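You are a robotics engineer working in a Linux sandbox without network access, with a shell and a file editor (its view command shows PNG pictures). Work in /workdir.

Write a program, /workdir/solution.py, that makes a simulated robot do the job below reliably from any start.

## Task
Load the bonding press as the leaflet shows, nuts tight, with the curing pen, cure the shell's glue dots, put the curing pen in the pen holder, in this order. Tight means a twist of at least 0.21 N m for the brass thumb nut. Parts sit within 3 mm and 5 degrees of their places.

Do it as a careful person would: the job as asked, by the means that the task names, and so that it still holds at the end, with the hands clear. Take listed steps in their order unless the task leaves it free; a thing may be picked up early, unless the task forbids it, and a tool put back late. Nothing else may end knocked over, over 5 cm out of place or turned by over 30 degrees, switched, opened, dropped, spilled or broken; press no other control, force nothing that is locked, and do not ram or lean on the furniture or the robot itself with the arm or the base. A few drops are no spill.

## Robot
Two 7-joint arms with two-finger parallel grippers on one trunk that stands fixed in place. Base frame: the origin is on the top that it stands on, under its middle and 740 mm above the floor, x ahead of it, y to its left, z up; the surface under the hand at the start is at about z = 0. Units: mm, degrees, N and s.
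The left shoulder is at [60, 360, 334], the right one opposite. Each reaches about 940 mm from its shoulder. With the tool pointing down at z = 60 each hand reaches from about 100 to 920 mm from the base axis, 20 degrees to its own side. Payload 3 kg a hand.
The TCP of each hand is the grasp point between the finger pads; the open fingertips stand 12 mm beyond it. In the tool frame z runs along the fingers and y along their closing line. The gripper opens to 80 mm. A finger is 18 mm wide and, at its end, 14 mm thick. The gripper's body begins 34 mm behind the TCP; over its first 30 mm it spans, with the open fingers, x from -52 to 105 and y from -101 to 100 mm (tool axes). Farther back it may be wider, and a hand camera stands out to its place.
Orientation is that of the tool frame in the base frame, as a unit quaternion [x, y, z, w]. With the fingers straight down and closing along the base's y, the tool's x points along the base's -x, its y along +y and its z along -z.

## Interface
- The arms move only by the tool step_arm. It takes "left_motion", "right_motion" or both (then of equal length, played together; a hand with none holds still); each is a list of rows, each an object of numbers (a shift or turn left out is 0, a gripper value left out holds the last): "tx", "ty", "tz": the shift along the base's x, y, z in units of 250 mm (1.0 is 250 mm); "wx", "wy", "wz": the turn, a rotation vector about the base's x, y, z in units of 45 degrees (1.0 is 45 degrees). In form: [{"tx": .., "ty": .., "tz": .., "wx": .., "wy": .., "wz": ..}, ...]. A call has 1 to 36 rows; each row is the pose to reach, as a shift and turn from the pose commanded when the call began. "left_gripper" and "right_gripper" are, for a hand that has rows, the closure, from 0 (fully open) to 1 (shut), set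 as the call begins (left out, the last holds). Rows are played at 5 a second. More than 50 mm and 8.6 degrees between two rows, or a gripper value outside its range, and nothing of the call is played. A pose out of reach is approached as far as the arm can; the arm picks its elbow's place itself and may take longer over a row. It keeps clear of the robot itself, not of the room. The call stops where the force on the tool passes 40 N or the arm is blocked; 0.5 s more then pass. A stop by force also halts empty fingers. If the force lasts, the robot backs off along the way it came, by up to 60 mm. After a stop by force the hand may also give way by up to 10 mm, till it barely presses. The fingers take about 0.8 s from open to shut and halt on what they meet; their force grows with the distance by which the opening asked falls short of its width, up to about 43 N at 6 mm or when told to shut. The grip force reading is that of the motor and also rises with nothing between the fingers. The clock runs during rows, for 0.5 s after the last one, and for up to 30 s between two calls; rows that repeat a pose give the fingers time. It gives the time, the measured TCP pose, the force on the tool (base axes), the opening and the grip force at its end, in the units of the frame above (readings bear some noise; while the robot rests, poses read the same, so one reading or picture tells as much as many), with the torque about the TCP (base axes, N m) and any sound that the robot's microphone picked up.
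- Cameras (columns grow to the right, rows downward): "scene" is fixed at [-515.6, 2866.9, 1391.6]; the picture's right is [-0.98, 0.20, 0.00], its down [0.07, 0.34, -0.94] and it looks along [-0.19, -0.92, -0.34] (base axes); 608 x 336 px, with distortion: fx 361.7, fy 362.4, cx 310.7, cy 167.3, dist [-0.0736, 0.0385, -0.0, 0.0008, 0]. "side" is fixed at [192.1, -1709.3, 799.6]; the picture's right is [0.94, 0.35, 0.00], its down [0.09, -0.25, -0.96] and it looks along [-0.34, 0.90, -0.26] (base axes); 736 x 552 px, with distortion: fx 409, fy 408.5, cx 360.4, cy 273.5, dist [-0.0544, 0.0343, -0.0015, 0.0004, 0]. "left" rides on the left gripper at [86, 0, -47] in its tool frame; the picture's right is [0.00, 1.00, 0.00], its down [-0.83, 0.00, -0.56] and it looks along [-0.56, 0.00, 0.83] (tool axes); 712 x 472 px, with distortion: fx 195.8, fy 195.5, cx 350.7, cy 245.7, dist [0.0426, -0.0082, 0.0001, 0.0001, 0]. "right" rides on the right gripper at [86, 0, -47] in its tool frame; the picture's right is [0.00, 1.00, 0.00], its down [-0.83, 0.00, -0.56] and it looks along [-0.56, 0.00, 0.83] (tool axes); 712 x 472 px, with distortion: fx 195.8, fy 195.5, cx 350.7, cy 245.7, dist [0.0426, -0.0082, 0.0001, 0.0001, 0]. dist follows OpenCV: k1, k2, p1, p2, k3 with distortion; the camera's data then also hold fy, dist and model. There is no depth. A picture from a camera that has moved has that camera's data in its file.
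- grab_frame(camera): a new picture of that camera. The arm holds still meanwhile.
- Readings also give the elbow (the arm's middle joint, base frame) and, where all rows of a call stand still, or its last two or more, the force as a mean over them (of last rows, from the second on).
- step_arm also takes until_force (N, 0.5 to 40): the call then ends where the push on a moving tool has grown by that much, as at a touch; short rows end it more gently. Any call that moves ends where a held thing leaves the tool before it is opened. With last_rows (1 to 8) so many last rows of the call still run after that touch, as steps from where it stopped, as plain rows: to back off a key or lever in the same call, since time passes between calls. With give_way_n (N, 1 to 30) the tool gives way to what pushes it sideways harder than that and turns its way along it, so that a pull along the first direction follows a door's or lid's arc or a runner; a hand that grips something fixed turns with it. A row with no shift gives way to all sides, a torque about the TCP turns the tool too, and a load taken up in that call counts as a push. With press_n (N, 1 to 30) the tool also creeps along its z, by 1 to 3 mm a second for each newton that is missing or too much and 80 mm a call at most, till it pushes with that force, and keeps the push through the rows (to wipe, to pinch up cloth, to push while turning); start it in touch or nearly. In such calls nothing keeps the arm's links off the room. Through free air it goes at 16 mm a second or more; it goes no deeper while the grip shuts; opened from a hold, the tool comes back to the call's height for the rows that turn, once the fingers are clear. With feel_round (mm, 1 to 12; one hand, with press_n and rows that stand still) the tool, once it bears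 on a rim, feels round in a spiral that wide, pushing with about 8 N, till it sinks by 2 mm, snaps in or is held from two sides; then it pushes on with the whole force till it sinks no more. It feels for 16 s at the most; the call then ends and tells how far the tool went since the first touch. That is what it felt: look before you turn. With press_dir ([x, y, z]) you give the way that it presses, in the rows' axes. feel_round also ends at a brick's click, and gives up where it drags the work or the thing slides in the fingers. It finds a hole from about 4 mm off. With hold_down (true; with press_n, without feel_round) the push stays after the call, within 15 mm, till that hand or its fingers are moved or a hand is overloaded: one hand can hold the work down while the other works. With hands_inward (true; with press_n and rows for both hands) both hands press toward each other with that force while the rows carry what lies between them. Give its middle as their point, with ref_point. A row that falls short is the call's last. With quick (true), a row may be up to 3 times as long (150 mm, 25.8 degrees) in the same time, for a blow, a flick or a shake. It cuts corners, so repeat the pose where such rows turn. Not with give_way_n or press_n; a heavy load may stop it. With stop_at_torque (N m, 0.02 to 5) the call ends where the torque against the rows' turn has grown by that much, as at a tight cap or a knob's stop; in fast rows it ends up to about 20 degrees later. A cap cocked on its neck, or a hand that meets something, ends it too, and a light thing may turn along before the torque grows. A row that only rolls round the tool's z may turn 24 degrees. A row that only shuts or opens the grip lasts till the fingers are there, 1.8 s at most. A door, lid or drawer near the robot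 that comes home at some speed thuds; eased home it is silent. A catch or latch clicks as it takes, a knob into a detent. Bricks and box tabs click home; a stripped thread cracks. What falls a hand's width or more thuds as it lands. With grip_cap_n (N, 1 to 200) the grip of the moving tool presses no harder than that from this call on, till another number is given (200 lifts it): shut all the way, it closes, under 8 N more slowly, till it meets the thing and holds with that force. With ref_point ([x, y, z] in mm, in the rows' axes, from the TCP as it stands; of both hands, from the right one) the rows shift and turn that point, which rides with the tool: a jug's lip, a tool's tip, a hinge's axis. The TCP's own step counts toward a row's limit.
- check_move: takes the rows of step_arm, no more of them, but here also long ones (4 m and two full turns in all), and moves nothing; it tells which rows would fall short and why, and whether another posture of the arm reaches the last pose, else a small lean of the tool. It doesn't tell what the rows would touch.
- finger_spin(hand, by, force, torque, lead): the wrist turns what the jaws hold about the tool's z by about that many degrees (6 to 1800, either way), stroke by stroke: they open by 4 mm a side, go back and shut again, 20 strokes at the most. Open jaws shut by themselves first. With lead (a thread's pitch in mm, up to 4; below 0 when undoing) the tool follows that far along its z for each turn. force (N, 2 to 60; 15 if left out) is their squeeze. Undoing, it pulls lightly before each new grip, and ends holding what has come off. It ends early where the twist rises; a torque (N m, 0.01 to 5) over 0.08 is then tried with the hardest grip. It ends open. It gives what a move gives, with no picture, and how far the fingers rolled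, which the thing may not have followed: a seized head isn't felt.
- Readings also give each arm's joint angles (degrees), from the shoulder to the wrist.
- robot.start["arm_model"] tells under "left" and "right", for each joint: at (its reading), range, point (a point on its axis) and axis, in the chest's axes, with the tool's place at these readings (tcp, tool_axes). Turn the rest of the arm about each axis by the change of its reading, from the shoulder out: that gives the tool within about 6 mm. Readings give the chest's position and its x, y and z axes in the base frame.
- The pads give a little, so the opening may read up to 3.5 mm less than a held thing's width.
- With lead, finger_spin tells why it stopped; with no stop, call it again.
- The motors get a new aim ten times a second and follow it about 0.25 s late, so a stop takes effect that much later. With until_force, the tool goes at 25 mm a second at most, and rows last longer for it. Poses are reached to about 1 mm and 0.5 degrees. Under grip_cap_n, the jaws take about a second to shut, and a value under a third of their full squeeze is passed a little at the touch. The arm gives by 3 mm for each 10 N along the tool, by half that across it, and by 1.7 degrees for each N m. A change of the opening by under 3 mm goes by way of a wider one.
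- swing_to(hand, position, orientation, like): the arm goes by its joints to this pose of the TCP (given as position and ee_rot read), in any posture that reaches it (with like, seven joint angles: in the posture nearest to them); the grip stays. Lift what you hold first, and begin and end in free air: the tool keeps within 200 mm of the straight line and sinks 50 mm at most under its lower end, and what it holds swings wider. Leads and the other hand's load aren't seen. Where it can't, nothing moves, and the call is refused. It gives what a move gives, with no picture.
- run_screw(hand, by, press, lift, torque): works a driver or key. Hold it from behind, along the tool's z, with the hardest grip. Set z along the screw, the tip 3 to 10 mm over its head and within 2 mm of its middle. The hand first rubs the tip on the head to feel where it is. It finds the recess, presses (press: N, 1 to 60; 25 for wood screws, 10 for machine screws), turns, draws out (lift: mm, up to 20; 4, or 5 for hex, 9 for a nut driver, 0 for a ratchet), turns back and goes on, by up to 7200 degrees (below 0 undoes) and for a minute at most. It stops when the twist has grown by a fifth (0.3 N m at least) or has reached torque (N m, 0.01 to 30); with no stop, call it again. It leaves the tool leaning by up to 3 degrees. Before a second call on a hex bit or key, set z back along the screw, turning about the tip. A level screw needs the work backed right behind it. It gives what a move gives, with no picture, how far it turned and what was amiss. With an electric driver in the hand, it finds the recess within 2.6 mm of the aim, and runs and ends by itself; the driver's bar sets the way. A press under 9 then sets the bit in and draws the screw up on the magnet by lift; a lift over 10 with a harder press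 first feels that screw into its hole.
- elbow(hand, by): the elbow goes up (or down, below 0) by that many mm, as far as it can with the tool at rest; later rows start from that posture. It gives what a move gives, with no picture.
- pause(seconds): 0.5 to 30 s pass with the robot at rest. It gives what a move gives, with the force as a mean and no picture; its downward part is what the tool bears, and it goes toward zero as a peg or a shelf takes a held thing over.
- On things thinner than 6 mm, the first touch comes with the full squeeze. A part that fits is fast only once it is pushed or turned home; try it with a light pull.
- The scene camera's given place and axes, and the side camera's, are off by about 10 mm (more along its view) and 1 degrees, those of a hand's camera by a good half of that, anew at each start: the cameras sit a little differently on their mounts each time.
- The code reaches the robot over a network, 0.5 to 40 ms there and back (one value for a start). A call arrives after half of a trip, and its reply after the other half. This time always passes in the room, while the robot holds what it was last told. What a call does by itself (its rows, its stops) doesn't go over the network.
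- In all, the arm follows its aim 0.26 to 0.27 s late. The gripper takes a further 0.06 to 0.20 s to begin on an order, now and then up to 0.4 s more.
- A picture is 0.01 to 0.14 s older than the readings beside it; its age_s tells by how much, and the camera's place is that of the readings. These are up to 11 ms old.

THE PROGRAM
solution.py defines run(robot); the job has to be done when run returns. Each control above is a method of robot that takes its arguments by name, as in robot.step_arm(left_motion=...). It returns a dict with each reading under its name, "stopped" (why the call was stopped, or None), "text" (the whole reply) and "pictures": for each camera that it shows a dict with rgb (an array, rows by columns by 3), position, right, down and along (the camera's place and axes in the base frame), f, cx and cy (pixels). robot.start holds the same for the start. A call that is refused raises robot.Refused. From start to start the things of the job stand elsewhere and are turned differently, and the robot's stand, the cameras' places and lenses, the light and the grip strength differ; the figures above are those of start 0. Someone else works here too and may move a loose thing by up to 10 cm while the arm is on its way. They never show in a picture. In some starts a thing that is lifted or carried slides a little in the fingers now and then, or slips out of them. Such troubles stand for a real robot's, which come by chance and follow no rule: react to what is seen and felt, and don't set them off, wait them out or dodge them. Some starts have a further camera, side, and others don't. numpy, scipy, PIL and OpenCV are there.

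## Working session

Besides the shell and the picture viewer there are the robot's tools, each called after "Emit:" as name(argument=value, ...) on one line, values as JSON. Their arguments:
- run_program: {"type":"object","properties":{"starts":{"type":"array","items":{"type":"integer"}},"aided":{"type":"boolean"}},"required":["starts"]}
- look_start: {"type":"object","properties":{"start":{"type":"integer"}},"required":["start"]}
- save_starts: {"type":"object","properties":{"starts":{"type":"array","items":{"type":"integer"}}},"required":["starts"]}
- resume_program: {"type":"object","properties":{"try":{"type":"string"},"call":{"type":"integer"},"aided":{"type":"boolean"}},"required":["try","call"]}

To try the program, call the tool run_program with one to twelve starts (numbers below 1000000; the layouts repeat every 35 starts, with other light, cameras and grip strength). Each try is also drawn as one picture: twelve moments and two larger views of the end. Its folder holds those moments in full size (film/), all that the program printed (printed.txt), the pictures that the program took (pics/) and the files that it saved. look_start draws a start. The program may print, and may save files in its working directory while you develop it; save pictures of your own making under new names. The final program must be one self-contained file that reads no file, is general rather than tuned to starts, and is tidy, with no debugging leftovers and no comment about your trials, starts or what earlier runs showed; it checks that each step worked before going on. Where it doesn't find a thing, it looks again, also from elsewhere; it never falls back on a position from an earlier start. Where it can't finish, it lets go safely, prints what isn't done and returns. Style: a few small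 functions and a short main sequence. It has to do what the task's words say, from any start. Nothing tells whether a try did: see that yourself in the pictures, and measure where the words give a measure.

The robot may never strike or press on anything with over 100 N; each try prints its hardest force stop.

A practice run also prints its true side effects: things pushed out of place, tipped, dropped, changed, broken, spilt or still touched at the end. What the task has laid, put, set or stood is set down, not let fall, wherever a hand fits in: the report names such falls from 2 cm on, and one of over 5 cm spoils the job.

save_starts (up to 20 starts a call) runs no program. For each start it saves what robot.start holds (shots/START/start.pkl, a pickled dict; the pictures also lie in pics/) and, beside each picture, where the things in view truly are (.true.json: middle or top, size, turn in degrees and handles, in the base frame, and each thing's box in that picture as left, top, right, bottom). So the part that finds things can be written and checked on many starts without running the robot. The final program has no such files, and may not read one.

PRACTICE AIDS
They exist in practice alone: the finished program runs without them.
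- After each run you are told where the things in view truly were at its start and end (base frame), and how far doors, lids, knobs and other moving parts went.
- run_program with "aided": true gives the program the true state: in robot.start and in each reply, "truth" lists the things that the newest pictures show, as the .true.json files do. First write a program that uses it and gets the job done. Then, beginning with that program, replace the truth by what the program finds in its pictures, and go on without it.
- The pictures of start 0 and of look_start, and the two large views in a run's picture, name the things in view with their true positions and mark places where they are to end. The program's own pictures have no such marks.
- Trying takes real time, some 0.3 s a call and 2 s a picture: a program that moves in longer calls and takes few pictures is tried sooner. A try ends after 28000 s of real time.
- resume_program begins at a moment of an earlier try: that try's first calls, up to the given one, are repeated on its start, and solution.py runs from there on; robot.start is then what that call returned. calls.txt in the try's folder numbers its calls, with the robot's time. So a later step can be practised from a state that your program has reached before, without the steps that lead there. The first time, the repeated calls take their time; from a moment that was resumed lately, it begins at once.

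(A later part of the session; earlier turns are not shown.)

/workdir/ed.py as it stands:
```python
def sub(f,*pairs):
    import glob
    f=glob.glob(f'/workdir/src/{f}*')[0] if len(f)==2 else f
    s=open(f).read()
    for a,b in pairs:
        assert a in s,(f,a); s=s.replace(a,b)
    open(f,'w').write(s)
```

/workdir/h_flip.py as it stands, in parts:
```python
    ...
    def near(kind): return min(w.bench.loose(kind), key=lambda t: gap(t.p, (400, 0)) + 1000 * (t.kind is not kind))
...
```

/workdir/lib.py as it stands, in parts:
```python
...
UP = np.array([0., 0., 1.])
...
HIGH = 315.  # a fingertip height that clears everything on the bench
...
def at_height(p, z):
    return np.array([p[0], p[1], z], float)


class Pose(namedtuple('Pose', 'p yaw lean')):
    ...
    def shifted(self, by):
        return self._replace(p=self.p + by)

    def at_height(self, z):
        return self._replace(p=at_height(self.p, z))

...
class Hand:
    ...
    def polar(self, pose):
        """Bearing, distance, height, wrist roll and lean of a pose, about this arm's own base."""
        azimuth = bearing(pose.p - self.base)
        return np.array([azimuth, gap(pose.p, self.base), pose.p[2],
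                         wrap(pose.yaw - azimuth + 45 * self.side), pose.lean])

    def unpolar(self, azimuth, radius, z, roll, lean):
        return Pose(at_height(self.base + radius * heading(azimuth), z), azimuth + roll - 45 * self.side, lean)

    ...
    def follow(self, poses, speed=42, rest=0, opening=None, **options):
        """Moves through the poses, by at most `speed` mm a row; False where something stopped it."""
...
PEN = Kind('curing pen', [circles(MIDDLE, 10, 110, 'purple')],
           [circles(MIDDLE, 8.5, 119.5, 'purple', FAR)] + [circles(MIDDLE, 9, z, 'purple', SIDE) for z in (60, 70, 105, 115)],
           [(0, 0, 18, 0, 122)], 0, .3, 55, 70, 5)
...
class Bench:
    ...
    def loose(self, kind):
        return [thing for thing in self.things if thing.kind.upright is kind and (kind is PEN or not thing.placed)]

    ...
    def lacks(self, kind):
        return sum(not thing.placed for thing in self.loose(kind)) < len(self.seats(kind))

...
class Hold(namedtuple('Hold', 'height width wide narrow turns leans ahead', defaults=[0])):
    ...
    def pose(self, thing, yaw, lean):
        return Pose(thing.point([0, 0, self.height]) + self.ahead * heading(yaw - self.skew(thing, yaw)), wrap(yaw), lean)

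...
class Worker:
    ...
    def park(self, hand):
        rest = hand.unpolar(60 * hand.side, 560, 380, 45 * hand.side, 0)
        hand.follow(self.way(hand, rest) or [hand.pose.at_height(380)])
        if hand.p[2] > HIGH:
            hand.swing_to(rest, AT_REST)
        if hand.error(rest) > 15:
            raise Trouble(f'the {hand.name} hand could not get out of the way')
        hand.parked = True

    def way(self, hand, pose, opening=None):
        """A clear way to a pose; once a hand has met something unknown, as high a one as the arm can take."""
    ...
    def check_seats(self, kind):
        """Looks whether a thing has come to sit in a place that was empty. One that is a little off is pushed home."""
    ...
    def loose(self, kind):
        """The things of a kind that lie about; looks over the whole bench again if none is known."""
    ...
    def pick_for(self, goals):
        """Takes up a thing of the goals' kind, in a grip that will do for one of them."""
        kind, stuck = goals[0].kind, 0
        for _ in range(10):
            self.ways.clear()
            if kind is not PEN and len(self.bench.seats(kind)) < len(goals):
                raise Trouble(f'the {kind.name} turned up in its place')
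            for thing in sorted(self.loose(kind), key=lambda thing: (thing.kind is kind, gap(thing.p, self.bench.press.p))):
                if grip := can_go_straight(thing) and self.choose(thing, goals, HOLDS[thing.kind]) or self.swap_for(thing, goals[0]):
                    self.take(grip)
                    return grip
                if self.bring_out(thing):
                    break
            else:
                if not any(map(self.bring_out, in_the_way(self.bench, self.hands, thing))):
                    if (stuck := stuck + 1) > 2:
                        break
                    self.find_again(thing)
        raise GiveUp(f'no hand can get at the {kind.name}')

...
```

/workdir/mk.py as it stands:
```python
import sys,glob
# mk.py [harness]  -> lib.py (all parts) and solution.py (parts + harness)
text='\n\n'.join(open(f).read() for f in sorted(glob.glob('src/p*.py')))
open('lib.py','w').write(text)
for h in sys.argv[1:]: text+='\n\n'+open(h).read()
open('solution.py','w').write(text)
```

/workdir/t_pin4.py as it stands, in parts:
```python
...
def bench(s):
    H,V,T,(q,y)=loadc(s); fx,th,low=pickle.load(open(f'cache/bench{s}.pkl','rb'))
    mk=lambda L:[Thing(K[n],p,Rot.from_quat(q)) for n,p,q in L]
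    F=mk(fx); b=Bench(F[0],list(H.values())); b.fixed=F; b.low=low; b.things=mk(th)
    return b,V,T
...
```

```bash
cd /workdir; cat src/p6_job.py; cat src/p1_core.py
```

```text
# ---------------------------------------------------------------- the job

def place(worker, hand, seat):
    """Sets a held thing into its place and looks whether it sits there."""
    worker.set_down(hand, seat)
    if not sits_in(measure_at(seat, [hand.look()]), seat):
        worker.find_again(seat)
    if any(gap(seat.p, empty.p) < 1 for empty in worker.bench.seats(seat.kind)):
        raise Trouble(f'the {seat.kind.name} does not sit in its place')


def load(worker, kind):
    """Fills the places of a kind, after that of any pin that has come out."""
    while seats := worker.bench.seats(PIN) or worker.bench.seats(kind):
        grip = worker.pick_for(seats)
        place(worker, grip.hand, grip.goal)
        if grip.goal.kind in (SHELL, GLASS, PLATE):
            worker.check_pins()


def spin(worker, hand, nut, by, **limit):
    """Turns the nut that is between the fingers, lets go and sees how far down it is. Tells what stopped it, if anything."""
    hand.call(hand.robot.finger_spin, hand=hand.name, by=min(by, 1260), lead=PITCH, force=SPIN_GRIP, **limit)
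    stopped = hand.stopped or ''
    worker.let_go(hand, hand.width)
    hand.unwind()
    places = [at_height(nut.p, z) for z in (NUT_SEAT, 102, STUD_START)]
    p, _, score = best_fit(NUT.edges, places, [nut.rot], [hand.look()], RISE, 1.)
    if score < NUT.sure / 2:
        p, _, score = best_fit(NUT.edges, places, [nut.rot], worker.views_of(nut.p, 130, (0, 70), STANCES[::-1]), RISE, 1.)
    if score < NUT.sure / 2:
        worker.find_again(nut)
        raise Trouble('a thumb nut is not on its stud')
    nut.p = p
    return stopped


def grip_nut(worker, nut):
    """Takes hold of a nut on its stud."""
    grip = worker.choose(nut, [nut], HOLDS[NUT])
    if not grip:
        raise GiveUp('no hand can get at a thumb nut')
    worker.fly(grip.hand, grip.take.shifted(40 * UP), grip.hold.wide)
    if not worker.close_on(grip.hand, grip.take.at_height(max(grip.take.p[2], NUT_SEAT + 15.5)), grip.hold):
        raise Trouble('the fingers did not get hold of a thumb nut')
    return grip.hand


def withstands(worker, nut, twist):
    """Turns a nut on slowly with the hardest grip, and tells whether the twist rises that high."""
    hand = grip_nut(worker, nut)
    hand.step([{}] * 3)
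    borne = hand.reply[hand.name + '_torque'][2]
    hand.step(hand.rows([hand.pose._replace(yaw=hand.pose.yaw - 2.5 * k) for k in range(1, 29)]), stop_at_torque=max(twist - borne, .05))
    firm = 'torque' in (hand.stopped or '')
    worker.let_go(hand, HOLDS[NUT][0].narrow)
    return firm


def is_tight(worker, nut):
    return withstands(worker, nut, TWIST) or withstands(worker, nut, LEAST_TWIST)


def start_nuts(worker):
    while seats := worker.bench.seats(NUT):
        grip = worker.pick_for(seats)
        worker.carry(grip.hand, grip.goal)
        worker.bench.things.append(grip.goal)
        spin(worker, grip.hand, grip.goal, 1080)


def tighten_nuts(worker):
    """Runs both nuts down to just above the plate, so that it stays level, and then tightens them in turn."""
    start_nuts(worker)
    first, second = worker.bench.placed(NUT)
    for nut in second, first:
        for _ in range(3):
            if nut.p[2] < NUT_SEAT + .6 or spin(worker, grip_nut(worker, nut), nut, (nut.p[2] - NUT_SEAT) / PITCH * 360):
                break
    for _ in range(5):
        for nut in first, second:
            spin(worker, grip_nut(worker, nut), nut, 720, torque=TWIST)
        if is_tight(worker, first) and is_tight(worker, second):
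            break
    else:
        raise GiveUp('a thumb nut does not get tight')
    if max(first.p[2], second.p[2]) > NUT_SEAT + 4:
        raise GiveUp('a thumb nut is stuck above the plate')


def redness(view, p):
    """How red a glue dot's hole in the plate looks, on its floor and on its wall."""
    p, _, _ = fit(EYELET, at_height(p, NUT_SEAT), turn(0), [view], SHIFT, 1.)
    points = p + np.multiply.outer((0, 1.5, 3, 6.2, 6.7), [heading(a) for a in range(0, 360, 10)])
    return np.log(view.sample(np.float32(view.rgb), points).mean(1)).mean(0) @ [1, -.5, -.5]


def is_pale(worker, dot):
    """Tells whether a glue dot looks less red than at the first look. It may lie in the shade, so it is seen from two sides."""
    p = worker.bench.press.point([*dot, SHELL_RIM])
    if not worker.amber[dot]:
        worker.amber[dot] = worker.views_of(p, 125, (0, 80), STRAIGHT_DOWN)
        if not worker.amber[dot]:
            raise Trouble('a glue dot is not in sight')
        return False
    return any(redness(worker.look_from(view.hand, view.pose), p) < redness(view, p) - .012 for view in worker.amber[dot])


def shine_on(worker, hand, spot):
    """Holds the pen's tip over a glue dot."""
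    worker.bring_over(hand, spot)
    worker.check_hold(hand)
    pose = pose_for(hand.held, spot, hand.pose.yaw)
    hand.follow([pose], speed=8, until_force=4)
    hand.settle(pose)
    hand.call(worker.robot.pause, seconds=4.5)
    hand.follow([pose.shifted(35 * UP)], speed=15)


def cure(worker):
    """Cures the dots that are still amber and puts the pen back, till all of them are pale."""
    for _ in range(4):
        load(worker, PEN)
        for dot in list(worker.amber):
            if is_pale(worker, dot):
                del worker.amber[dot]
        if not worker.amber:
            return
        spots = [Thing(PEN, worker.bench.press.point([*dot, NUT_SEAT + 10]), turn(0)) for dot in worker.amber]
        spots.sort(key=lambda spot: -abs(spot.p[1]) + spot.p[0])  # the one next to an arm's base decides the grip
        hand = worker.pick_for(spots[:1]).hand
        for spot in spots:
            shine_on(worker, hand, spot)
        place(worker, hand, worker.bench.seats(PEN)[0])
    raise GiveUp('a glue dot still looks amber')


STEPS = [('finding the press and the parts', Worker.get_bearings),
         *((f'loading the {kind.name}' + 's' * (kind is PIN), load, kind) for kind in (PIN, SHELL, DISPLAY, GLASS, PLATE)),
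         ('tightening the nuts', tighten_nuts),
         ('curing the glue dots and putting the pen back', cure)]


def retry(worker, step, *arguments):
    for _ in range(25):
        try:
            worker.recover()
            return step(worker, *arguments)
        except Trouble as trouble:
            print('Trying again:', trouble)
    raise GiveUp('it kept going wrong')


def run(robot):
    worker = Worker(robot)
    for number, (_, *step) in enumerate(STEPS):
        try:
            retry(worker, *step)
        except GiveUp as reason:
            print(f'Stopped, since {reason}. Not done:', ', '.join(name for name, *_ in STEPS[number:]))
            break
    worker.finish()
"""Loads the bonding press, tightens its nuts, cures the glue dots and puts the curing pen back.

Lengths are in mm and angles in degrees, in the base frame unless a name says otherwise.
"""
from collections import Counter, namedtuple
from contextlib import suppress
from copy import copy
from dataclasses import dataclass, replace
from functools import lru_cache, partial
from itertools import chain, islice, product

import cv2
import numpy as np
from scipy.ndimage import map_coordinates
from scipy.optimize import least_squares
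from scipy.spatial.transform import Rotation as Rot

UP = np.array([0., 0., 1.])
CAMERA = np.array([86., 0., -47.])  # a hand camera's place in its tool frame
HIGH = 315.  # a fingertip height that clears everything on the bench
AT_REST = [25, 0, -85, 111, 0, 69, 0]  # joint angles that turn the shoulder's bulge out of the other arm's way

# Where the hands take pictures of the bench: bearing and distance from the arm's base, and lean.
STATIONS = (45, 330, 20), (18, 480, 15), (0, 330, 20), (-14, 480, 15), (-45, 520, 15), (-40, 330, 20), (-80, 300, 20)
OTHER_STATIONS = (60, 300, 25), (30, 400, 10), (5, 500, 5), (-20, 270, 30), (-30, 470, 5), (-60, 400, 15), (-70, 260, 30)


class Trouble(Exception):
    """A step that did not work, and may be tried again."""


class GiveUp(Exception):
    """The job can't be finished."""


# ---------------------------------------------------------------- geometry

def wrap(angle, period=360.):
    return (angle + period / 2) % period - period / 2


def turn(yaw):
    return Rot.from_euler('z', yaw, degrees=True)


def heading(yaw):
    return np.array([np.cos(np.radians(yaw)), np.sin(np.radians(yaw)), 0.])


def bearing(vector):
    return np.degrees(np.arctan2(vector[1], vector[0]))


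def gap(a, b):
    """Distance between two points, seen from above."""
    return float(np.hypot(a[0] - b[0], a[1] - b[1]))


def at_height(p, z):
    return np.array([p[0], p[1], z], float)


class Pose(namedtuple('Pose', 'p yaw lean')):
    """A hand's pose with level jaws. At yaw 0 its camera is on the robot's side; lean raises the camera."""

    @property
    def rot(self):
        return Rot.from_euler('yz', [180 + self.lean, self.yaw], degrees=True)

    def shifted(self, by):
        return self._replace(p=self.p + by)

    def at_height(self, z):
        return self._replace(p=at_height(self.p, z))

    def toward(self, other, share):
        return Pose(self.p + share * (other.p - self.p), self.yaw + share * wrap(other.yaw - self.yaw),
                    self.lean + share * (other.lean - self.lean))

    def is_near(self, other):
        return np.linalg.norm(self.p - other.p) < 15 and abs(wrap(self.yaw - other.yaw)) < 15 and abs(self.lean - other.lean) < 8


# ---------------------------------------------------------------- the hands

class Hand:
    """One arm with its gripper and camera."""

    def __init__(self, robot, name):
        self.robot, self.name = robot, name
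        self.side = 1 if name == 'left' else -1
        self.base = at_height(robot.start['arm_model'][name]['point'][0], robot.start['chest position'][2])
        self.mount = np.zeros(6)  # how the camera sits off its given place, in its own axes
        self.white = None  # the bench's colour in this camera
        self.held = None  # what it carries, in the tool frame
        self.grip = None  # how that was taken, and what for
        self.parked = False
        self.unreached = []  # the poses that it has fallen short of
        self.read(robot.start)

    def read(self, reply):
        self.reply = reply
        self.p = np.array(reply[self.name + '_position'], float)
        self.rot = Rot.from_quat(reply[self.name + '_ee_rot'])
        self.width = reply[self.name + '_grip_width']
        self.joints = list(reply[self.name + '_joint angles'])
        self.stopped = reply['stopped']
        yaw = bearing(self.rot.apply([0, 1, 0])) - 90
        finger = self.rot.apply(UP)
        self.pose = Pose(self.p, yaw, np.degrees(np.arctan2(-finger @ heading(yaw), -finger[2])))

    def polar(self, pose):
        """Bearing, distance, height, wrist roll and lean of a pose, about this arm's own base."""
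        azimuth = bearing(pose.p - self.base)
        return np.array([azimuth, gap(pose.p, self.base), pose.p[2],
                         wrap(pose.yaw - azimuth + 45 * self.side), pose.lean])

    def unpolar(self, azimuth, radius, z, roll, lean):
        return Pose(at_height(self.base + radius * heading(azimuth), z), azimuth + roll - 45 * self.side, lean)

    def wrist(self, pose):
        """About where the forearm ends, from the shoulder."""
        finger = pose.rot.apply(UP)
        back = pose.p - 207 * finger - self.base
        outward = at_height(back, 0) - (at_height(back, 0) @ finger) * finger
        return back - 88 * outward / np.linalg.norm(outward)

    def slack(self, pose):
        """How far the arm stays from being folded up, stretched or out of wrist roll; below 0 it can't."""
        span = np.linalg.norm(self.wrist(pose))
        return min(span - 228, 700 - span, gap(pose.p - 207 * pose.rot.apply(UP), self.base) - 200, 2 * (156 - abs(self.polar(pose)[3])))

    def elbow_room(self, pose):
        """How far the wrist stays from crowding the other arm's base, and the forearm from crowding the trunk."""
        forearm = at_height(self.wrist(pose), 0)
        nearest = self.base + forearm * np.clip(-self.base @ forearm / (forearm @ forearm), 0, 1)
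        return min(gap(pose.p - 207 * pose.rot.apply(UP), self.base * [1, -1, 1]) - 230,
                   1.5 * (gap(nearest, (np.clip(nearest[0], -96, 0), 0)) - 105))

    def is_cramped(self, pose):
        """Whether the wrist has to stay below the other arm's shoulder."""
        return self.elbow_room(pose) < -85

    def arc(self, start, end):
        """Poses on a way that is straight far from the arm's base and goes round it near by, so that the arm doesn't fold up."""
        a, b = self.polar(start), self.polar(end)
        length = np.hypot(np.radians(b[0] - a[0]) * max(a[1], b[1]), np.linalg.norm((b - a)[1:3]))
        count = int(max(length / 40, np.hypot(abs(b[0] - a[0] + b[3] - a[3]), b[4] - a[4]) / 7.5)) + 1
        poses = []
        for k in range(1, count):
            step = a + (b - a) * k / count
            half, off = np.radians([min(abs(b[0] - a[0]) / 2, 80), min(abs(step[0] - (a[0] + b[0]) / 2), 80)])
            step[1] = max(step[1] * np.cos(half) / np.cos(off), min(step[1], 400))
            while step[1] < 400 and abs(step[3]) < 150 and self.slack(self.unpolar(*step)) < 0:
                step[1] += 5
            poses.append(self.unpolar(*step))
        return poses + [end]

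    def rows(self, poses):
        rows, last = [], np.zeros(3)
        for pose in poses:
            spin = (pose.rot * self.rot.inv()).as_rotvec(degrees=True)
            if np.linalg.norm(spin - last) > 180:  # a turn that goes on past half a circle
                spin *= 1 - 360 / np.linalg.norm(spin)
            rows.append(dict(zip(('tx', 'ty', 'tz', 'wx', 'wy', 'wz'), map(float, [*(pose.p - self.p) / 250, *spin / 45]))))
            last = spin
        return rows

    def call(self, control, **arguments):
        try:
            self.read(control(**arguments))
        except self.robot.Refused as refusal:
            raise Trouble(f'the robot refused a move: {refusal}') from refusal

    def step(self, rows, opening=None, **options):
        if opening is not None:
            options[self.name + '_gripper'] = float(np.clip(1 - opening / 80, 0, 1))
        self.call(self.robot.step_arm, **{self.name + '_motion': rows}, **options)

    def follow(self, poses, speed=42, rest=0, opening=None, **options):
        """Moves through the poses, by at most `speed` mm a row; False where something stopped it."""
        path, last = [], self.pose
        for pose in poses:
            angle = np.hypot(wrap(pose.yaw - last.yaw), pose.lean - last.lean)
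            count = int(max(np.linalg.norm(pose.p - last.p) / speed, angle / 7.8)) + 1
            path += [last.toward(pose, k / count) for k in range(1, count + 1)]
            last = pose
        path += [last] * rest
        while path:
            count = min(len(path), 36)
            while sum(abs(wrap(b.yaw - a.yaw)) for a, b in zip(path, path[1:count])) > 150:
                count -= 1
            self.step(self.rows(path[:count]), opening, **options)
            if self.stopped:
                return False
            path = path[count:]
            if path and np.linalg.norm(path[0].p - self.p) > 48:
                return self.follow(path, speed, 0, opening, **options)
        return True

    def error(self, pose):
        return max(np.linalg.norm(pose.p - self.p), 2 * np.degrees((pose.rot * self.rot.inv()).magnitude()))

    def settle(self, pose, within=.5):
        """Corrects the small error that a move leaves."""
        for _ in range(4):
            if self.error(pose) < within or not self.follow([pose], speed=15, rest=1):
                break
        return self.error(pose) < within + 1.5

    def unwind(self):
        """Rolls the wrist back toward the middle of its range."""
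        by = -self.side * (self.joints[6] + 45)
        self.follow([self.pose._replace(yaw=self.pose.yaw + by * k) for k in (.5, 1)])

    def swing_to(self, pose, joints):
        self.call(self.robot.swing_to, hand=self.name, position=pose.p.tolist(), orientation=pose.rot.as_quat().tolist(), like=joints)

    def set_opening(self, opening):
        """Opens or shuts the fingers. A stop by force halts them, so then it eases off and asks again."""
        for rise in 0, .5, .5, 1, 1:
            self.step([{'tz': rise / 250}] * (2 + int(abs(opening - self.width) / 25)), opening)
            if not self.stopped:
                return True
        return False

    def look(self):
        return View(self.robot.grab_frame(camera=self.name)['pictures'][self.name], self)


class View:
    """A hand camera's picture, with the way between its pixels and the room."""

    def __init__(self, picture, hand):
        self.picture, self.hand, self.pose = picture, hand, hand.pose
        self.rgb = picture['rgb']
        self.given = np.array([picture['right'], picture['down'], picture['along']]).T
        self.lens = hand.p + hand.rot.apply(CAMERA)
        height, width = self.rgb.shape[:2]
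        self.open = np.zeros((height, width), bool)  # off the picture's rim and clear of the hand's own fingers
        self.open[3:int(.64 * height), 3:-3] = True
        self.open[3:int(.9 * height), abs(np.arange(width) - picture['cx']) < .9 * hand.width] = True

    def without(self, mask):
        """The view with a part of it painted over in the colours round that part."""
        view, kept = copy(self), np.float32(~mask)
        paint = cv2.blur(self.rgb * kept[..., None], (25, 25)) / (cv2.blur(kept, (25, 25))[..., None] + 1e-6)
        view.rgb, view.open = np.where(mask[..., None], np.uint8(paint + .5), self.rgb), self.open & ~mask
        return view

    @property
    def eye(self):
        return self.lens + self.given @ self.hand.mount[:3]

    @property
    def axes(self):
        return self.given @ cv2.Rodrigues(np.radians(self.hand.mount[3:]))[0]

    def distort(self, x, y):
        k1, k2, p1, p2 = self.picture.get('dist', [0] * 4)[:4]
        r = x * x + y * y
        gain = 1 + (k1 + k2 * r) * r
        return x * gain + 2 * p1 * x * y + p2 * (r + 2 * x * x), y * gain + 2 * p2 * x * y + p1 * (r + 2 * y * y)

    def pixels(self, points):
        x, y, z = np.tensordot(self.axes, points - self.eye, (0, -1))
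        depth = np.maximum(z, np.sqrt(x * x + y * y) / 2.4 + 1e-6)
        x, y = self.distort(x / depth, y / depth)
        p = self.picture
        return np.stack([p['cx'] + p['f'] * x, p['cy'] + p.get('fy', p['f']) * y], -1)

    def rays(self, pixels):
        p, pixels = self.picture, np.asarray(pixels, float)
        x, y = u, v = (pixels[..., 0] - p['cx']) / p['f'], (pixels[..., 1] - p['cy']) / p.get('fy', p['f'])
        for _ in range(8):
            a, b = self.distort(x, y)
            x, y = x + u - a, y + v - b
        return np.stack([x, y, np.ones_like(x)], -1) @ self.axes.T

    def sees(self, points):
        u, v = np.moveaxis(self.pixels(points), -1, 0).astype(int)
        return self.open[v.clip(0, self.open.shape[0] - 1), u.clip(0, self.open.shape[1] - 1)]

    def remoteness(self, points):
        """Low for what the camera sees from near and from above."""
        return np.sqrt((points - self.eye) ** 2 @ [2.2, 2.2, 1])

    def sample(self, image, points):
        pixels = self.pixels(points).astype(np.float32)
        if pixels.ndim == 3:
            return cv2.remap(image, pixels, None, cv2.INTER_LINEAR, borderMode=cv2.BORDER_REPLICATE)
        return map_coordinates(image, pixels.T[::-1], order=1, mode='nearest')
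```

```bash
cd /workdir; ls src; grep -n "^def \|^class " src/p4*.py; sed -n '/^def route/,/^def [a-z_]*(.*/p' src/p4*.py | head -80; ./lg2 058_start138 352 412 220 | grep -v "\-> \[" | head -20
```

```text
p1_core.py
p2_vision.py
p3_things.py
p4_plan.py
p5_work.py
p6_job.py
3:def block_points(low, high, spacing=6.):
10:def hand_points(opening):
24:def thing_points(kind):
29:class Room:
66:def hop(hand, start, end, room, opening, held, lowest):
88:def route(hand, start, end, room, opening, held=None, lowest=100):
99:def hover(hand, room, pose, opening):
108:class Hold(namedtuple('Hold', 'height width wide narrow turns leans ahead', defaults=[0])):
168:def by_price(options):
172:def strain(hand, pose, room):
180:def has_reach(hand, pose):
184:def takes(hands, thing, holds, room):
193:def pose_for(held, goal, yaw):
203:def puts(hand, held, goal, opening, room):
211:def grips(hands, thing, goals, holds, room):
222:def all_holds(kind):
226:def slides(bench, hands, thing):
247:def touches(hands, thing, shift, room):
268:def in_the_way(bench, hands, thing):
278:def turned_about(kind, p):
282:def free_spots(bench, thing, kind):
def route(hand, start, end, room, opening, held=None, lowest=100):
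    """A clear way from one pose to another. A long way to or from the other arm's base passes a point in front, to stay low there."""
    rest = room, opening, held, lowest
    near, far = sorted((start, end), key=hand.elbow_room)
    if hand.elbow_room(near) < 0 < hand.side * hand.polar(far)[0] + 20 or hand.is_cramped(near) and gap(near.p, far.p) > 120:
        via = hand.unpolar(-35 * hand.side, 370, 200, *hand.polar(near)[3:])
        if all(legs := [hop(hand, start, via, *rest), hop(hand, via, end, *rest)]):
            return legs[0] + legs[1]
    return hop(hand, start, end, *rest)


def hover(hand, room, pose, opening):
 352 -> <pin [239.6 214.2 54. ] s0.60 m0.00> off [1.1 0.1 0. ] TRUE[239.0, 214.0, 70.0] y-93.0 t0 z[54.0, 85.0]
 352 find_near pin [238.5 214. 54. ]
 356 STOP r (364.8,-140.9,199.0 y-8 l-40) F [0.7, -0.2, 1.9] (row 14: meets the robot's body; short by 7.0 mm and 1.0 degrees) [-12.6, -37.2, 62.9, 173.8, -17.4, 2.6, 76.4]
 357 STOP r (364.8,-140.5,199.1 y-8 l-40) F [0.4, 0.8, -0.6] (row 1: meets the robot's body; short by 42.0 mm and 4.0 degrees) [-12.5, -37.2, 62.8, 173.8, -17.4, 2.8, 76.4]
 357 !! find_near the right hand could not get out of the way
 357 !! load the right hand could not get out of the way
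 357 load pin
 357 survey [[60 300 25] [30 400 10] [5 500 5] [-20 270 30] [-30 470 5] [-60 400 15]]
```

```bash
cd /workdir; grep -n "def sits_in" -B22 -A45 src/p3*.py; grep -n "def lacks" -B22 -A8 src/p3*.py
```

```text
160-
161-
162-def is_on_press(thing):
163-    return thing.p[2] > DECK / 2
164-
165-
166-def merit(thing):
167-    return thing.score + thing.kind.favour
168-
169-
170-def distinct(things, apart):
171-    """The things without those that lie on an earlier one."""
172-    return [thing for k, thing in enumerate(things) if all(gap(thing.p, other.p) > apart for other in things[:k])]
173-
174-
175-def measure_at(seat, views):
176-    """Fits a part at its place or close to it; the display may have come to rest aslant."""
177-    kind, edges = seat.kind, IN_PLACE.get(seat.kind, seat.kind.edges)
178-    p, rot, score = fit(edges, seat.p, seat.rot, views, kind.moves, 1. if len(views) < 2 else 3.)
179-    return Thing(kind, *fit(edges, p, rot, views, FREE, .5)) if kind is DISPLAY else Thing(kind, p, rot, score)
180-
181-
182:def sits_in(thing, seat):
183-    return (thing.score > (PIN_SEATED if thing.kind is PIN else thing.kind.sure / 2) and gap(thing.p, seat.p) < 2.5
184-            and abs(thing.p[2] - seat.p[2]) < 2 and np.degrees((thing.rot * seat.rot.inv()).magnitude()) < 4)
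185-
186-
187-def is_nearly_in(thing, seat):
188-    """Whether a push may bring a thing home."""
189-    return thing.kind is not NUT and thing.score > (PIN_SEATED if thing.kind is PIN else .8 * thing.kind.sure) and gap(thing.p, seat.p) < 30
190-
191-
192-def has_come_out(pin, views):
193-    """Whether a pin's hole shows empty, or its top shows beside its place."""
194-    ring, _, ring_score = fit(RING, at_height(pin.p, 0), pin.rot, views, SHIFT, 1.)
195-    top, _, top_score = fit(PIN.edges, pin.p, pin.rot, views, SHIFT, 3.)
196-    return ring_score > .3 and gap(ring, pin.p) < 1.5 or top_score > .45 and gap(top, pin.p) > 3.5
197-
198-
199-class Bench:
200-    """Where everything is, and how much room that leaves."""
201-
202-    def __init__(self, press, hands):
203-        self.press, self.pen_home = press, None
204-        self.fixed = [press, Thing(TRUNK, np.zeros(3), turn(0)), Thing(WALL, press.p, turn(0))]
205-        self.fixed += [Thing(ARM_BASE, at_height(hand.base, 0), turn(0)) for hand in hands]
206-        self.things = []
207-        self.grid = Chart(press.p + [70, 0, 0], (560, 1000), 2)
208-        self.top = Chart(press.p + [46, 0, 0], (372, 670), 2)
209-        self.low = np.zeros((len(self.grid.x), len(self.grid.y)), np.float32)
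210-
211-    def placed(self, kind):
212-        return [thing for thing in self.things if thing.kind is kind and thing.placed]
213-
214-    def loose(self, kind):
215-        return [thing for thing in self.things if thing.kind.upright is kind and (kind is PEN or not thing.placed)]
216-
217-    def seats(self, kind):
218-        """The empty places that are meant for a kind."""
219-        seats = [self.pen_home] if kind is PEN else [Thing(kind, self.press.point(p), self.press.rot) for p in SEATS[kind]]
220-        return [replace(seat, placed=True) for seat in seats if all(gap(seat.p, thing.p) > 10 for thing in self.placed(kind))]
221-
222-    def lacks(self, kind):
223-        return sum(not thing.placed for thing in self.loose(kind)) < len(self.seats(kind))
224-
225-    def levels(self, kind):
226-        """Charts of the surfaces that a kind may have fallen on: those on the press, and the tops of larger things."""
227-        tops = [at_height(self.press.p, z) for z in (DECK, SHELL_RIM, GLASS_TOP, NUT_SEAT)]
200-    """Where everything is, and how much room that leaves."""
201-
202-    def __init__(self, press, hands):
203-        self.press, self.pen_home = press, None
204-        self.fixed = [press, Thing(TRUNK, np.zeros(3), turn(0)), Thing(WALL, press.p, turn(0))]
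205-        self.fixed += [Thing(ARM_BASE, at_height(hand.base, 0), turn(0)) for hand in hands]
206-        self.things = []
207-        self.grid = Chart(press.p + [70, 0, 0], (560, 1000), 2)
208-        self.top = Chart(press.p + [46, 0, 0], (372, 670), 2)
209-        self.low = np.zeros((len(self.grid.x), len(self.grid.y)), np.float32)
210-
211-    def placed(self, kind):
212-        return [thing for thing in self.things if thing.kind is kind and thing.placed]
213-
214-    def loose(self, kind):
215-        return [thing for thing in self.things if thing.kind.upright is kind and (kind is PEN or not thing.placed)]
216-
217-    def seats(self, kind):
218-        """The empty places that are meant for a kind."""
219-        seats = [self.pen_home] if kind is PEN else [Thing(kind, self.press.point(p), self.press.rot) for p in SEATS[kind]]
220-        return [replace(seat, placed=True) for seat in seats if all(gap(seat.p, thing.p) > 10 for thing in self.placed(kind))]
221-
222:    def lacks(self, kind):
223-        return sum(not thing.placed for thing in self.loose(kind)) < len(self.seats(kind))
224-
225-    def levels(self, kind):
226-        """Charts of the surfaces that a kind may have fallen on: those on the press, and the tops of larger things."""
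227-        tops = [at_height(self.press.p, z) for z in (DECK, SHELL_RIM, GLASS_TOP, NUT_SEAT)]
228-        tops += [at_height(thing.p, thing.point(block_corners(*thing.kind.solids[0]))[:, 2].max())
229-                 for thing in self.loose(GLASS) + self.loose(PLATE) if kind in (PIN, DISPLAY)]
230-        return [Chart(p, (110, 110), 2) for p in tops]
```

```bash
cd /workdir; sed -n 29,107p src/p4_plan.py; grep -h "meets the robot\|would meet" runs/05[4-8]_*/printed.txt | cut -c1-200 | head -40
```

```text
class Room:
    """Tells by how many mm a hand, and what it carries, clears everything; -1 where it doesn't."""
    MARGINS = 0, 2, 4, 8, 12

    def __init__(self, bench, without=()):
        self.cells, heights = bench.cells, bench.heights(without)
        self.maps = [cv2.dilate(heights, cv2.getStructuringElement(cv2.MORPH_ELLIPSE, (m + 1, m + 1))) for m in self.MARGINS]

    def __call__(self, pose, opening, held=None):
        points, weights = hand_points(round(opening))
        if held:
            load = held.point(thing_points(held.kind))
            points, weights = np.concatenate([points, load]), np.concatenate([weights, np.ones(len(load))])
        points = pose.p + points @ pose.rot.as_matrix().T
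        cells, z = self.cells(points), points[:, 2]
        for margin, heights in zip(self.MARGINS[::-1], self.maps[::-1]):
            close = z - weights * margin <= heights[cells]
            if not close.any():
                return margin
            cells, z, weights = (cells[0][close], cells[1][close]), z[close], weights[close]
        return -1

    def along(self, start, end, opening, held=None):
        count = int(gap(start.p, end.p) / 12) + 2
        least = self.MARGINS[-1]
        for p in np.linspace(start.p, end.p, count):
            if (least := min(least, self(end._replace(p=p), opening, held))) < 0:
                break
        return least

    def shows(self, p, pose):
        """Whether nothing stands between a place and the hand's camera."""
        points = np.linspace(p, pose.p + pose.rot.apply(CAMERA), 60)
        points = points[np.linalg.norm((points - p)[:, :2], axis=1) > 22]
        return all(points[:, 2] > self.maps[0][self.cells(points)])


def hop(hand, start, end, room, opening, held, lowest):
    """The lowest clear way from one pose to another: up, round the arm's base, and down."""
    def lifted(pose, z):
        azimuth, radius, _, roll, lean = hand.polar(pose)
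        while radius < 400 and (radius < 200 + z / 5 or hand.slack(hand.unpolar(azimuth, radius, z, roll, lean)) < 0 < hand.slack(pose)):
            radius += 10
        return hand.unpolar(azimuth, radius, z, roll, lean) if z > pose.p[2] else pose

    if hand.is_cramped(start) or hand.is_cramped(end):
        ramp = hand.arc(start, end)
        if all(room.along(a, b, opening, held) >= 2 for a, b in zip([start] + ramp, ramp)):
            return ramp
    for z in np.arange(max(min(start.p[2], end.p[2]), lowest), 460, 15):
        first, last = lifted(start, z), lifted(end, z)
        path = [first] + hand.arc(first, last)
        between = (a.toward(b, along / gap(a.p, b.p)) for a, b in zip(path, path[1:]) for along in np.arange(20, gap(a.p, b.p), 20))
        if (all(room(pose.shifted(-8 * UP), opening, held) >= 8 for pose in chain(path, between))
                and all(gap(a.p, b.p) < 1 or room.along(a, b, opening, held) >= 0 for a, b in ((start, first), (last, end)))):
            return path + [end]
    return None


def route(hand, start, end, room, opening, held=None, lowest=100):
    """A clear way from one pose to another. A long way to or from the other arm's base passes a point in front, to stay low there."""
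    rest = room, opening, held, lowest
    near, far = sorted((start, end), key=hand.elbow_room)
    if hand.elbow_room(near) < 0 < hand.side * hand.polar(far)[0] + 20 or hand.is_cramped(near) and gap(near.p, far.p) > 120:
        via = hand.unpolar(-35 * hand.side, 370, 200, *hand.polar(near)[3:])
        if all(legs := [hop(hand, start, via, *rest), hop(hand, via, end, *rest)]):
            return legs[0] + legs[1]
    return hop(hand, start, end, *rest)


def hover(hand, room, pose, opening):
    """A pose short of a grip, from which the camera sees the thing."""
    near, more = pose.shifted(30 * UP), 20 if hand.is_cramped(pose) else 70
    back = near.shifted(-more * pose.rot.apply(UP))
    return back if room.along(back, near, opening) >= min(4, room(pose, opening)) else near.shifted(more * UP)


# ---------------------------------------------------------------- choosing a grip
```

```bash
cd /workdir; cat lg; for r in $(ls runs | grep -E "^05[5-8]_"); do ./lg2 $r 0 9999 170 | grep -E "meets the|arm near|!! park|out of the way" | head -3 | sed "s/^/$r /"; done | cut -c1-200 | head -50
```

```text
#!/bin/bash
# lg run [from-pattern] [width]
grep -v "^ *[0-9]* *search\|check_hold \(left\|right\)$\| take \[\| recheck <\| measure_at <\| lower \(left\|right\)\|STATE\| measure_nut " runs/$1*/log.txt | sed -n "/${2:-.}/,\$p" | sed 's/locating //; s/: it sank and bears again.*/ sank/' | cut -c1-${3:-170}
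055_start124  16 left 0 (119.1,269.2,23.3 y-60 l55) 35 | left hand would fall short: (row 34: meets the robot's body; short by 6.0 mm; no clear posture reaches the last pose from here
055_start124  16 left 0 (119.6,269.5,23.3 y-52 l55) 35 | left hand would fall short: (row 34: meets the robot's body; short by 7.0 mm; no clear posture reaches the last pose from here
055_start124  16 right 40 (143.3,267.6,23.8 y-98 l45) 36 | right hand would fall short: (row 34: meets the other arm; short by 7.0 mm and 1.0 degrees; no clear posture reaches the las
056_start124  16 left 0 (122.8,260.8,23.5 y-60 l52) 35 | left hand would fall short: (row 35: meets the robot's body; short by 25.0 mm; no clear posture reaches the last pose from her
056_start124  16 left 0 (123.2,261.1,23.5 y-52 l52) 35 | left hand would fall short: (row 35: meets the robot's body; short by 25.0 mm; no clear posture reaches the last pose from her
056_start124  16 left 40 (147.9,267.4,23.5 y-75 l52) 35 | left hand would fall short: (row 34: meets the robot's body; short by 9.0 mm; no clear posture reaches the last pose from her
057_start124  226 STOP l (188.6,-302.6,42.7 y-140 l-20) F [0.0, -0.3, 0.4] (row 2: meets the robot's body; short by 4.0 mm) [63.3, 44.7, 15.1, 102.8, 17.1, 26.3, -81.6]
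057_start124  233 STOP l (188.6,-303.7,38.4 y-140 l-20) F [-0.7, 1.0, 0.0] (row 3: meets the robot's body; short by 9.0 mm) [62.9, 45.5, 15.5, 102.2, 16.7, 26.5, -81.5]
057_start124  233 STOP l (188.9,-303.6,40.5 y-140 l-20) F [-0.4, -0.2, -0.4] (row 1: meets the robot's body; short by 34.0 mm) [62.8, 45.2, 15.5, 102.3, 16.7, 26.7, -81.4]
057_start129  119 STOP l (262.6,-234.5,145.0 y-96 l25) F [-0.8, -0.9, -0.4] 15 : the arm was blocked (arm near the other arm) 
057_start130  615 STOP l (81.5,-114.6,294.3 y-27 l10) F [0.4, 0.1, -1.3] (row 11: meets the other arm; short by 20.0 mm and 2.0 degrees) [73.0, -7.0, 11.3, 131.4, 11.2, 61.6, 50.9]
058_start124  225 STOP l (188.6,-303.1,51.8 y-140 l-20) F [0.2, -0.3, 0.4] (row 4: meets the robot's body; short by 5.0 mm) [69.9, 42.8, 8.0, 102.3, 26.4, 29.2, -87.1]
058_start124  226 STOP l (188.3,-303.0,50.7 y-140 l-20) F [0.0, -0.3, 0.1] (row 1: meets the robot's body; short by 5.0 mm) [69.9, 43.0, 8.1, 102.2, 26.4, 29.0, -87.2]
058_start124  227 STOP l (188.3,-303.1,51.0 y-140 l-20) F [-1.0, 0.4, -0.6] (row 1: meets the robot's body; short by 5.0 mm) [69.9, 43.0, 8.1, 102.2, 26.4, 29.1, -87.2]
058_start138  356 STOP r (364.8,-140.9,199.0 y-8 l-40) F [0.7, -0.2, 1.9] (row 14: meets the robot's body; short by 7.0 mm and 1.0 degrees) [-12.6, -37.2, 62.9, 173.8, -17.4, 2.6, 76.
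058_start138  357 STOP r (364.8,-140.5,199.1 y-8 l-40) F [0.4, 0.8, -0.6] (row 1: meets the robot's body; short by 42.0 mm and 4.0 degrees) [-12.5, -37.2, 62.8, 173.8, -17.4, 2.8, 76.
058_start138  357 !! find_near the right hand could not get out of the way
```

```bash
cd /workdir; cp -r src src_bak10; python -u - <<'E'
from ed import sub
sub('p5',("""        hand.follow(self.way(hand, rest) or [hand.pose.at_height(380)])
        if hand.p[2] > HIGH:""","""        for _ in range(3):
            if hand.follow(self.way(hand, rest) or [hand.pose.at_height(380)]):
                break
            hand.follow([hand.pose._replace(lean=hand.pose.lean / 3).shifted(20 * UP)])  # more upright, the arm has more room
        if hand.p[2] > HIGH:"""),
("""            self.ways.clear()
            if kind is not PEN and""","""            self.ways.clear()
            if self.bench.lacks(kind) and not self.bench.loose(kind):
                self.check_seats(kind)
            if kind is not PEN and"""))
sub('p4',("""        via = hand.unpolar(-35 * hand.side, 370, 200, *hand.polar(near)[3:])""","""        via = hand.unpolar(-35 * hand.side, 370 - 3 * min(near.lean + 20, 0), 200, *hand.polar(near)[3:])"""))
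E
python mk.py h_log.py; python -c "import solution"; cat h_log.py | head -80
```

```text
# ---- development log
import re, time, pickle, traceback
np.set_printoptions(precision=1, suppress=True, linewidth=200)
LOG = open('log.txt', 'w'); DEPTH = [0]; TRUTH = []; PICS = []; T0 = time.time(); CLOCK = [0]; AIDED = [0]
TN = {'locating pin': 'locating pin', 'shell': 'grey cover shell', 'display': 'green display', 'glass': 'cover glass',
      'pressure plate': 'black pressure plate', 'thumb nut': 'brass thumb nut', 'curing pen': 'curing pen', 'fallen pin': 'locating pin', 'fallen pen': 'curing pen'}
def say(*a): print(f'{CLOCK[0]:5.0f} ' + ' ' * DEPTH[0] + ' '.join(map(str, a)), file=LOG, flush=True)
def brief(x):
    if isinstance(x, Pose): return f'({x.p[0]:.1f},{x.p[1]:.1f},{x.p[2]:.1f} y{wrap(x.yaw):.0f} l{x.lean:.0f})'
    if isinstance(x, Thing): return f'<{x.kind.name.split()[-1]} {x.p}' + (f' y{x.yaw:.1f}' if x.kind.period else '') + (f' t{x.tilt:.1f}' if x.tilt > .3 else '') + (f' s{x.score:.2f} m{x.mark:.2f}>' if x.score else '>')
    if isinstance(x, Grip): return f'[{x.hand.name[0]} w{x.hold.wide} {brief(x.take)}->{brief(x.put)}]'
    if isinstance(x, (Hand, Kind)): return x.name
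    if isinstance(x, (Worker, Bench, Room, Chart, Hold)): return ''
    if isinstance(x, View): return f'#{x.number}'
    if isinstance(x, (float, np.floating)): return f'{x:.2f}'
    if isinstance(x, Rot): return ''
    if isinstance(x, np.ndarray): return str(x)
    if isinstance(x, (list, tuple)): return '[' + ' '.join(brief(y) for y in x[:1 if x and isinstance(x[0], Thing) and not x[0].score else 6]) + ']'
    return str(x)
def truth_of(kind, p):
    ts = [t for t in TRUTH if t['name'] == TN.get(kind.upright.name)]
    if not ts: return ''
    t = min(ts, key=lambda t: np.linalg.norm(np.array(t['centre']) - p))
    return f"TRUE{t['centre']} y{t['yaw']} t{t['tilt']} z{t['foot_top_z']}"
def traced(owner, name, after=None):
    f = getattr(owner, name) if owner else globals()[name]
    def g(*a, **k):
        say(name, *filter(None, map(brief, a))); DEPTH[0] += 1
        try: r = f(*a, **k)
        except (Trouble, GiveUp) as e: say('!!', name, e); raise
        finally: DEPTH[0] -= 1
        note = after(r, *a) if after else ''
        if r is not None or note: say(' ->', brief(r) if r is not None else '', note)
        return r
    setattr(owner, name, g) if owner else globals().__setitem__(name, g)
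_look = Hand.look
def look(h):
    r = h.robot.grab_frame(camera=h.name); v = View(r['pictures'][h.name], h); v.number = len(PICS); TRUTH[:] = r.get('truth', [])
    p = dict(v.picture); p['rgb'] = cv2.imencode('.png', p['rgb'])[1]
    PICS.append((h.name, p, tuple(h.pose), h.rot.as_quat(), h.width, list(TRUTH), (h.held.kind.name, h.held.p, h.held.rot.as_quat()) if h.held else None))
    return v
Hand.look = look
_read = Hand.read
def read(h, reply):
    _read(h, reply); CLOCK[0] = reply['clock']
    if 'fingers rolled' in reply: say('SPUN', brief(h.pose), 'rolled', reply['fingers rolled'], 'strokes', reply.get('strokes'), reply[h.name + '_joint angles'], reply[h.name + '_torque'], reply.get('sound', ''))
    for l in reply['text'].split('\n'):
        if re.match('sound|heard|microphone', l): say('SOUND', l[:100])
    far = [l[:200] for l in reply['text'].split('\n') if 'out of reach' in l]
    if h.stopped or far: say('STOP', h.name[0], brief(h.pose), 'F', reply[h.name + '_wrist_force'], re.sub(r'stopped in row |\(\w+ hand\)|the force on the tool changed.*|; the comm.*', '', h.stopped or '')[:120], *far, reply[h.name + '_joint angles'] if far else '')
Hand.read = read
def mid(h): return h.p + h.rot.apply(h.held.point([0, 0, max(s[4] for s in h.held.kind.solids) / 2]))
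traced(Worker, 'recheck', lambda r, w, t, v: brief(t) + truth_of(t.kind, t.p))
traced(Worker, 'take', lambda r, w, g: f'width {g.hand.width} force {g.hand.reply[g.hand.name + "_finger_force"]}')
traced(Worker, 'check_hold', lambda r, w, h: f'#{len(PICS)-1} w{h.width} held {h.held.p} centre {mid(h)} ' + truth_of(h.held.kind, h.p))
traced(Worker, 'lower', lambda r, w, h, *a: brief(h.pose) + f" F{h.reply[h.name + '_wrist_force']}")
traced(Worker, 'get_bearings', lambda r, w: '\n'.join(map(brief, w.bench.fixed[:1] + w.bench.fixed[5:] + w.bench.things)) + str([h.mount for h in w.hands]))
def found(r, w, kind, *a):
    ts = {(tuple(t['centre']), t['yaw'], t['tilt'], tuple(t['foot_top_z'])) for P in PICS[-3:] for t in P[5] if t['name'] == TN[kind.name]}
    return 'KNOWN ' + ' '.join(t.kind.name.replace(' ', '_') + brief(t) + 'P' * t.placed for t in w.bench.things[-1:] if t.kind.upright is kind) + ' TRUE ' + ' '.join(str(t) for t in ts if all(gap(t[0], k.p) > 4 for k in w.bench.things[:-1] if k.kind.upright is kind))
traced(Worker, 'find_near', found)
for n in ('choose', 'bring_out', 'move_aside', 'slide', 'survey', 'put_back', 'check_pins', 'nudge'): traced(Worker, n)
_swap = Worker.swap_for
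def swap_for(w, t, h):
    r = _swap(w, t, h)
    if r: say('SWAP', brief(r))
    return r
Worker.swap_for = swap_for
traced(Bench, 'search'); traced(Bench, 'dark_patches')
traced(None, 'measure_at', lambda r, g, v: f'off {r.p - g.p} ' + truth_of(g.kind, g.p))
traced(None, 'spin', lambda r, w, h, g, *a: brief(g) + truth_of(g.kind, g.p) + f' j7 {h.joints[6]}')
traced(None, 'is_pale')
_red = redness
def redness(view, p):
    r = _red(view, p); say('red', brief(view), brief(view.pose), f'{r:.3f}'); return r
for n in ('load', 'cure'): traced(None, n)
traced(None, 'withstands', lambda r, w, n, t: str([h.reply[h.name + '_torque'][2] for h in w.hands if not h.parked]))
STEPS = [(n, globals().get(f.__name__) or getattr(Worker, f.__name__), *a) for n, f, *a in STEPS]
_W = Worker.__init__
def W(w, robot): _W(w, robot); globals()['WORKER'] = w
```

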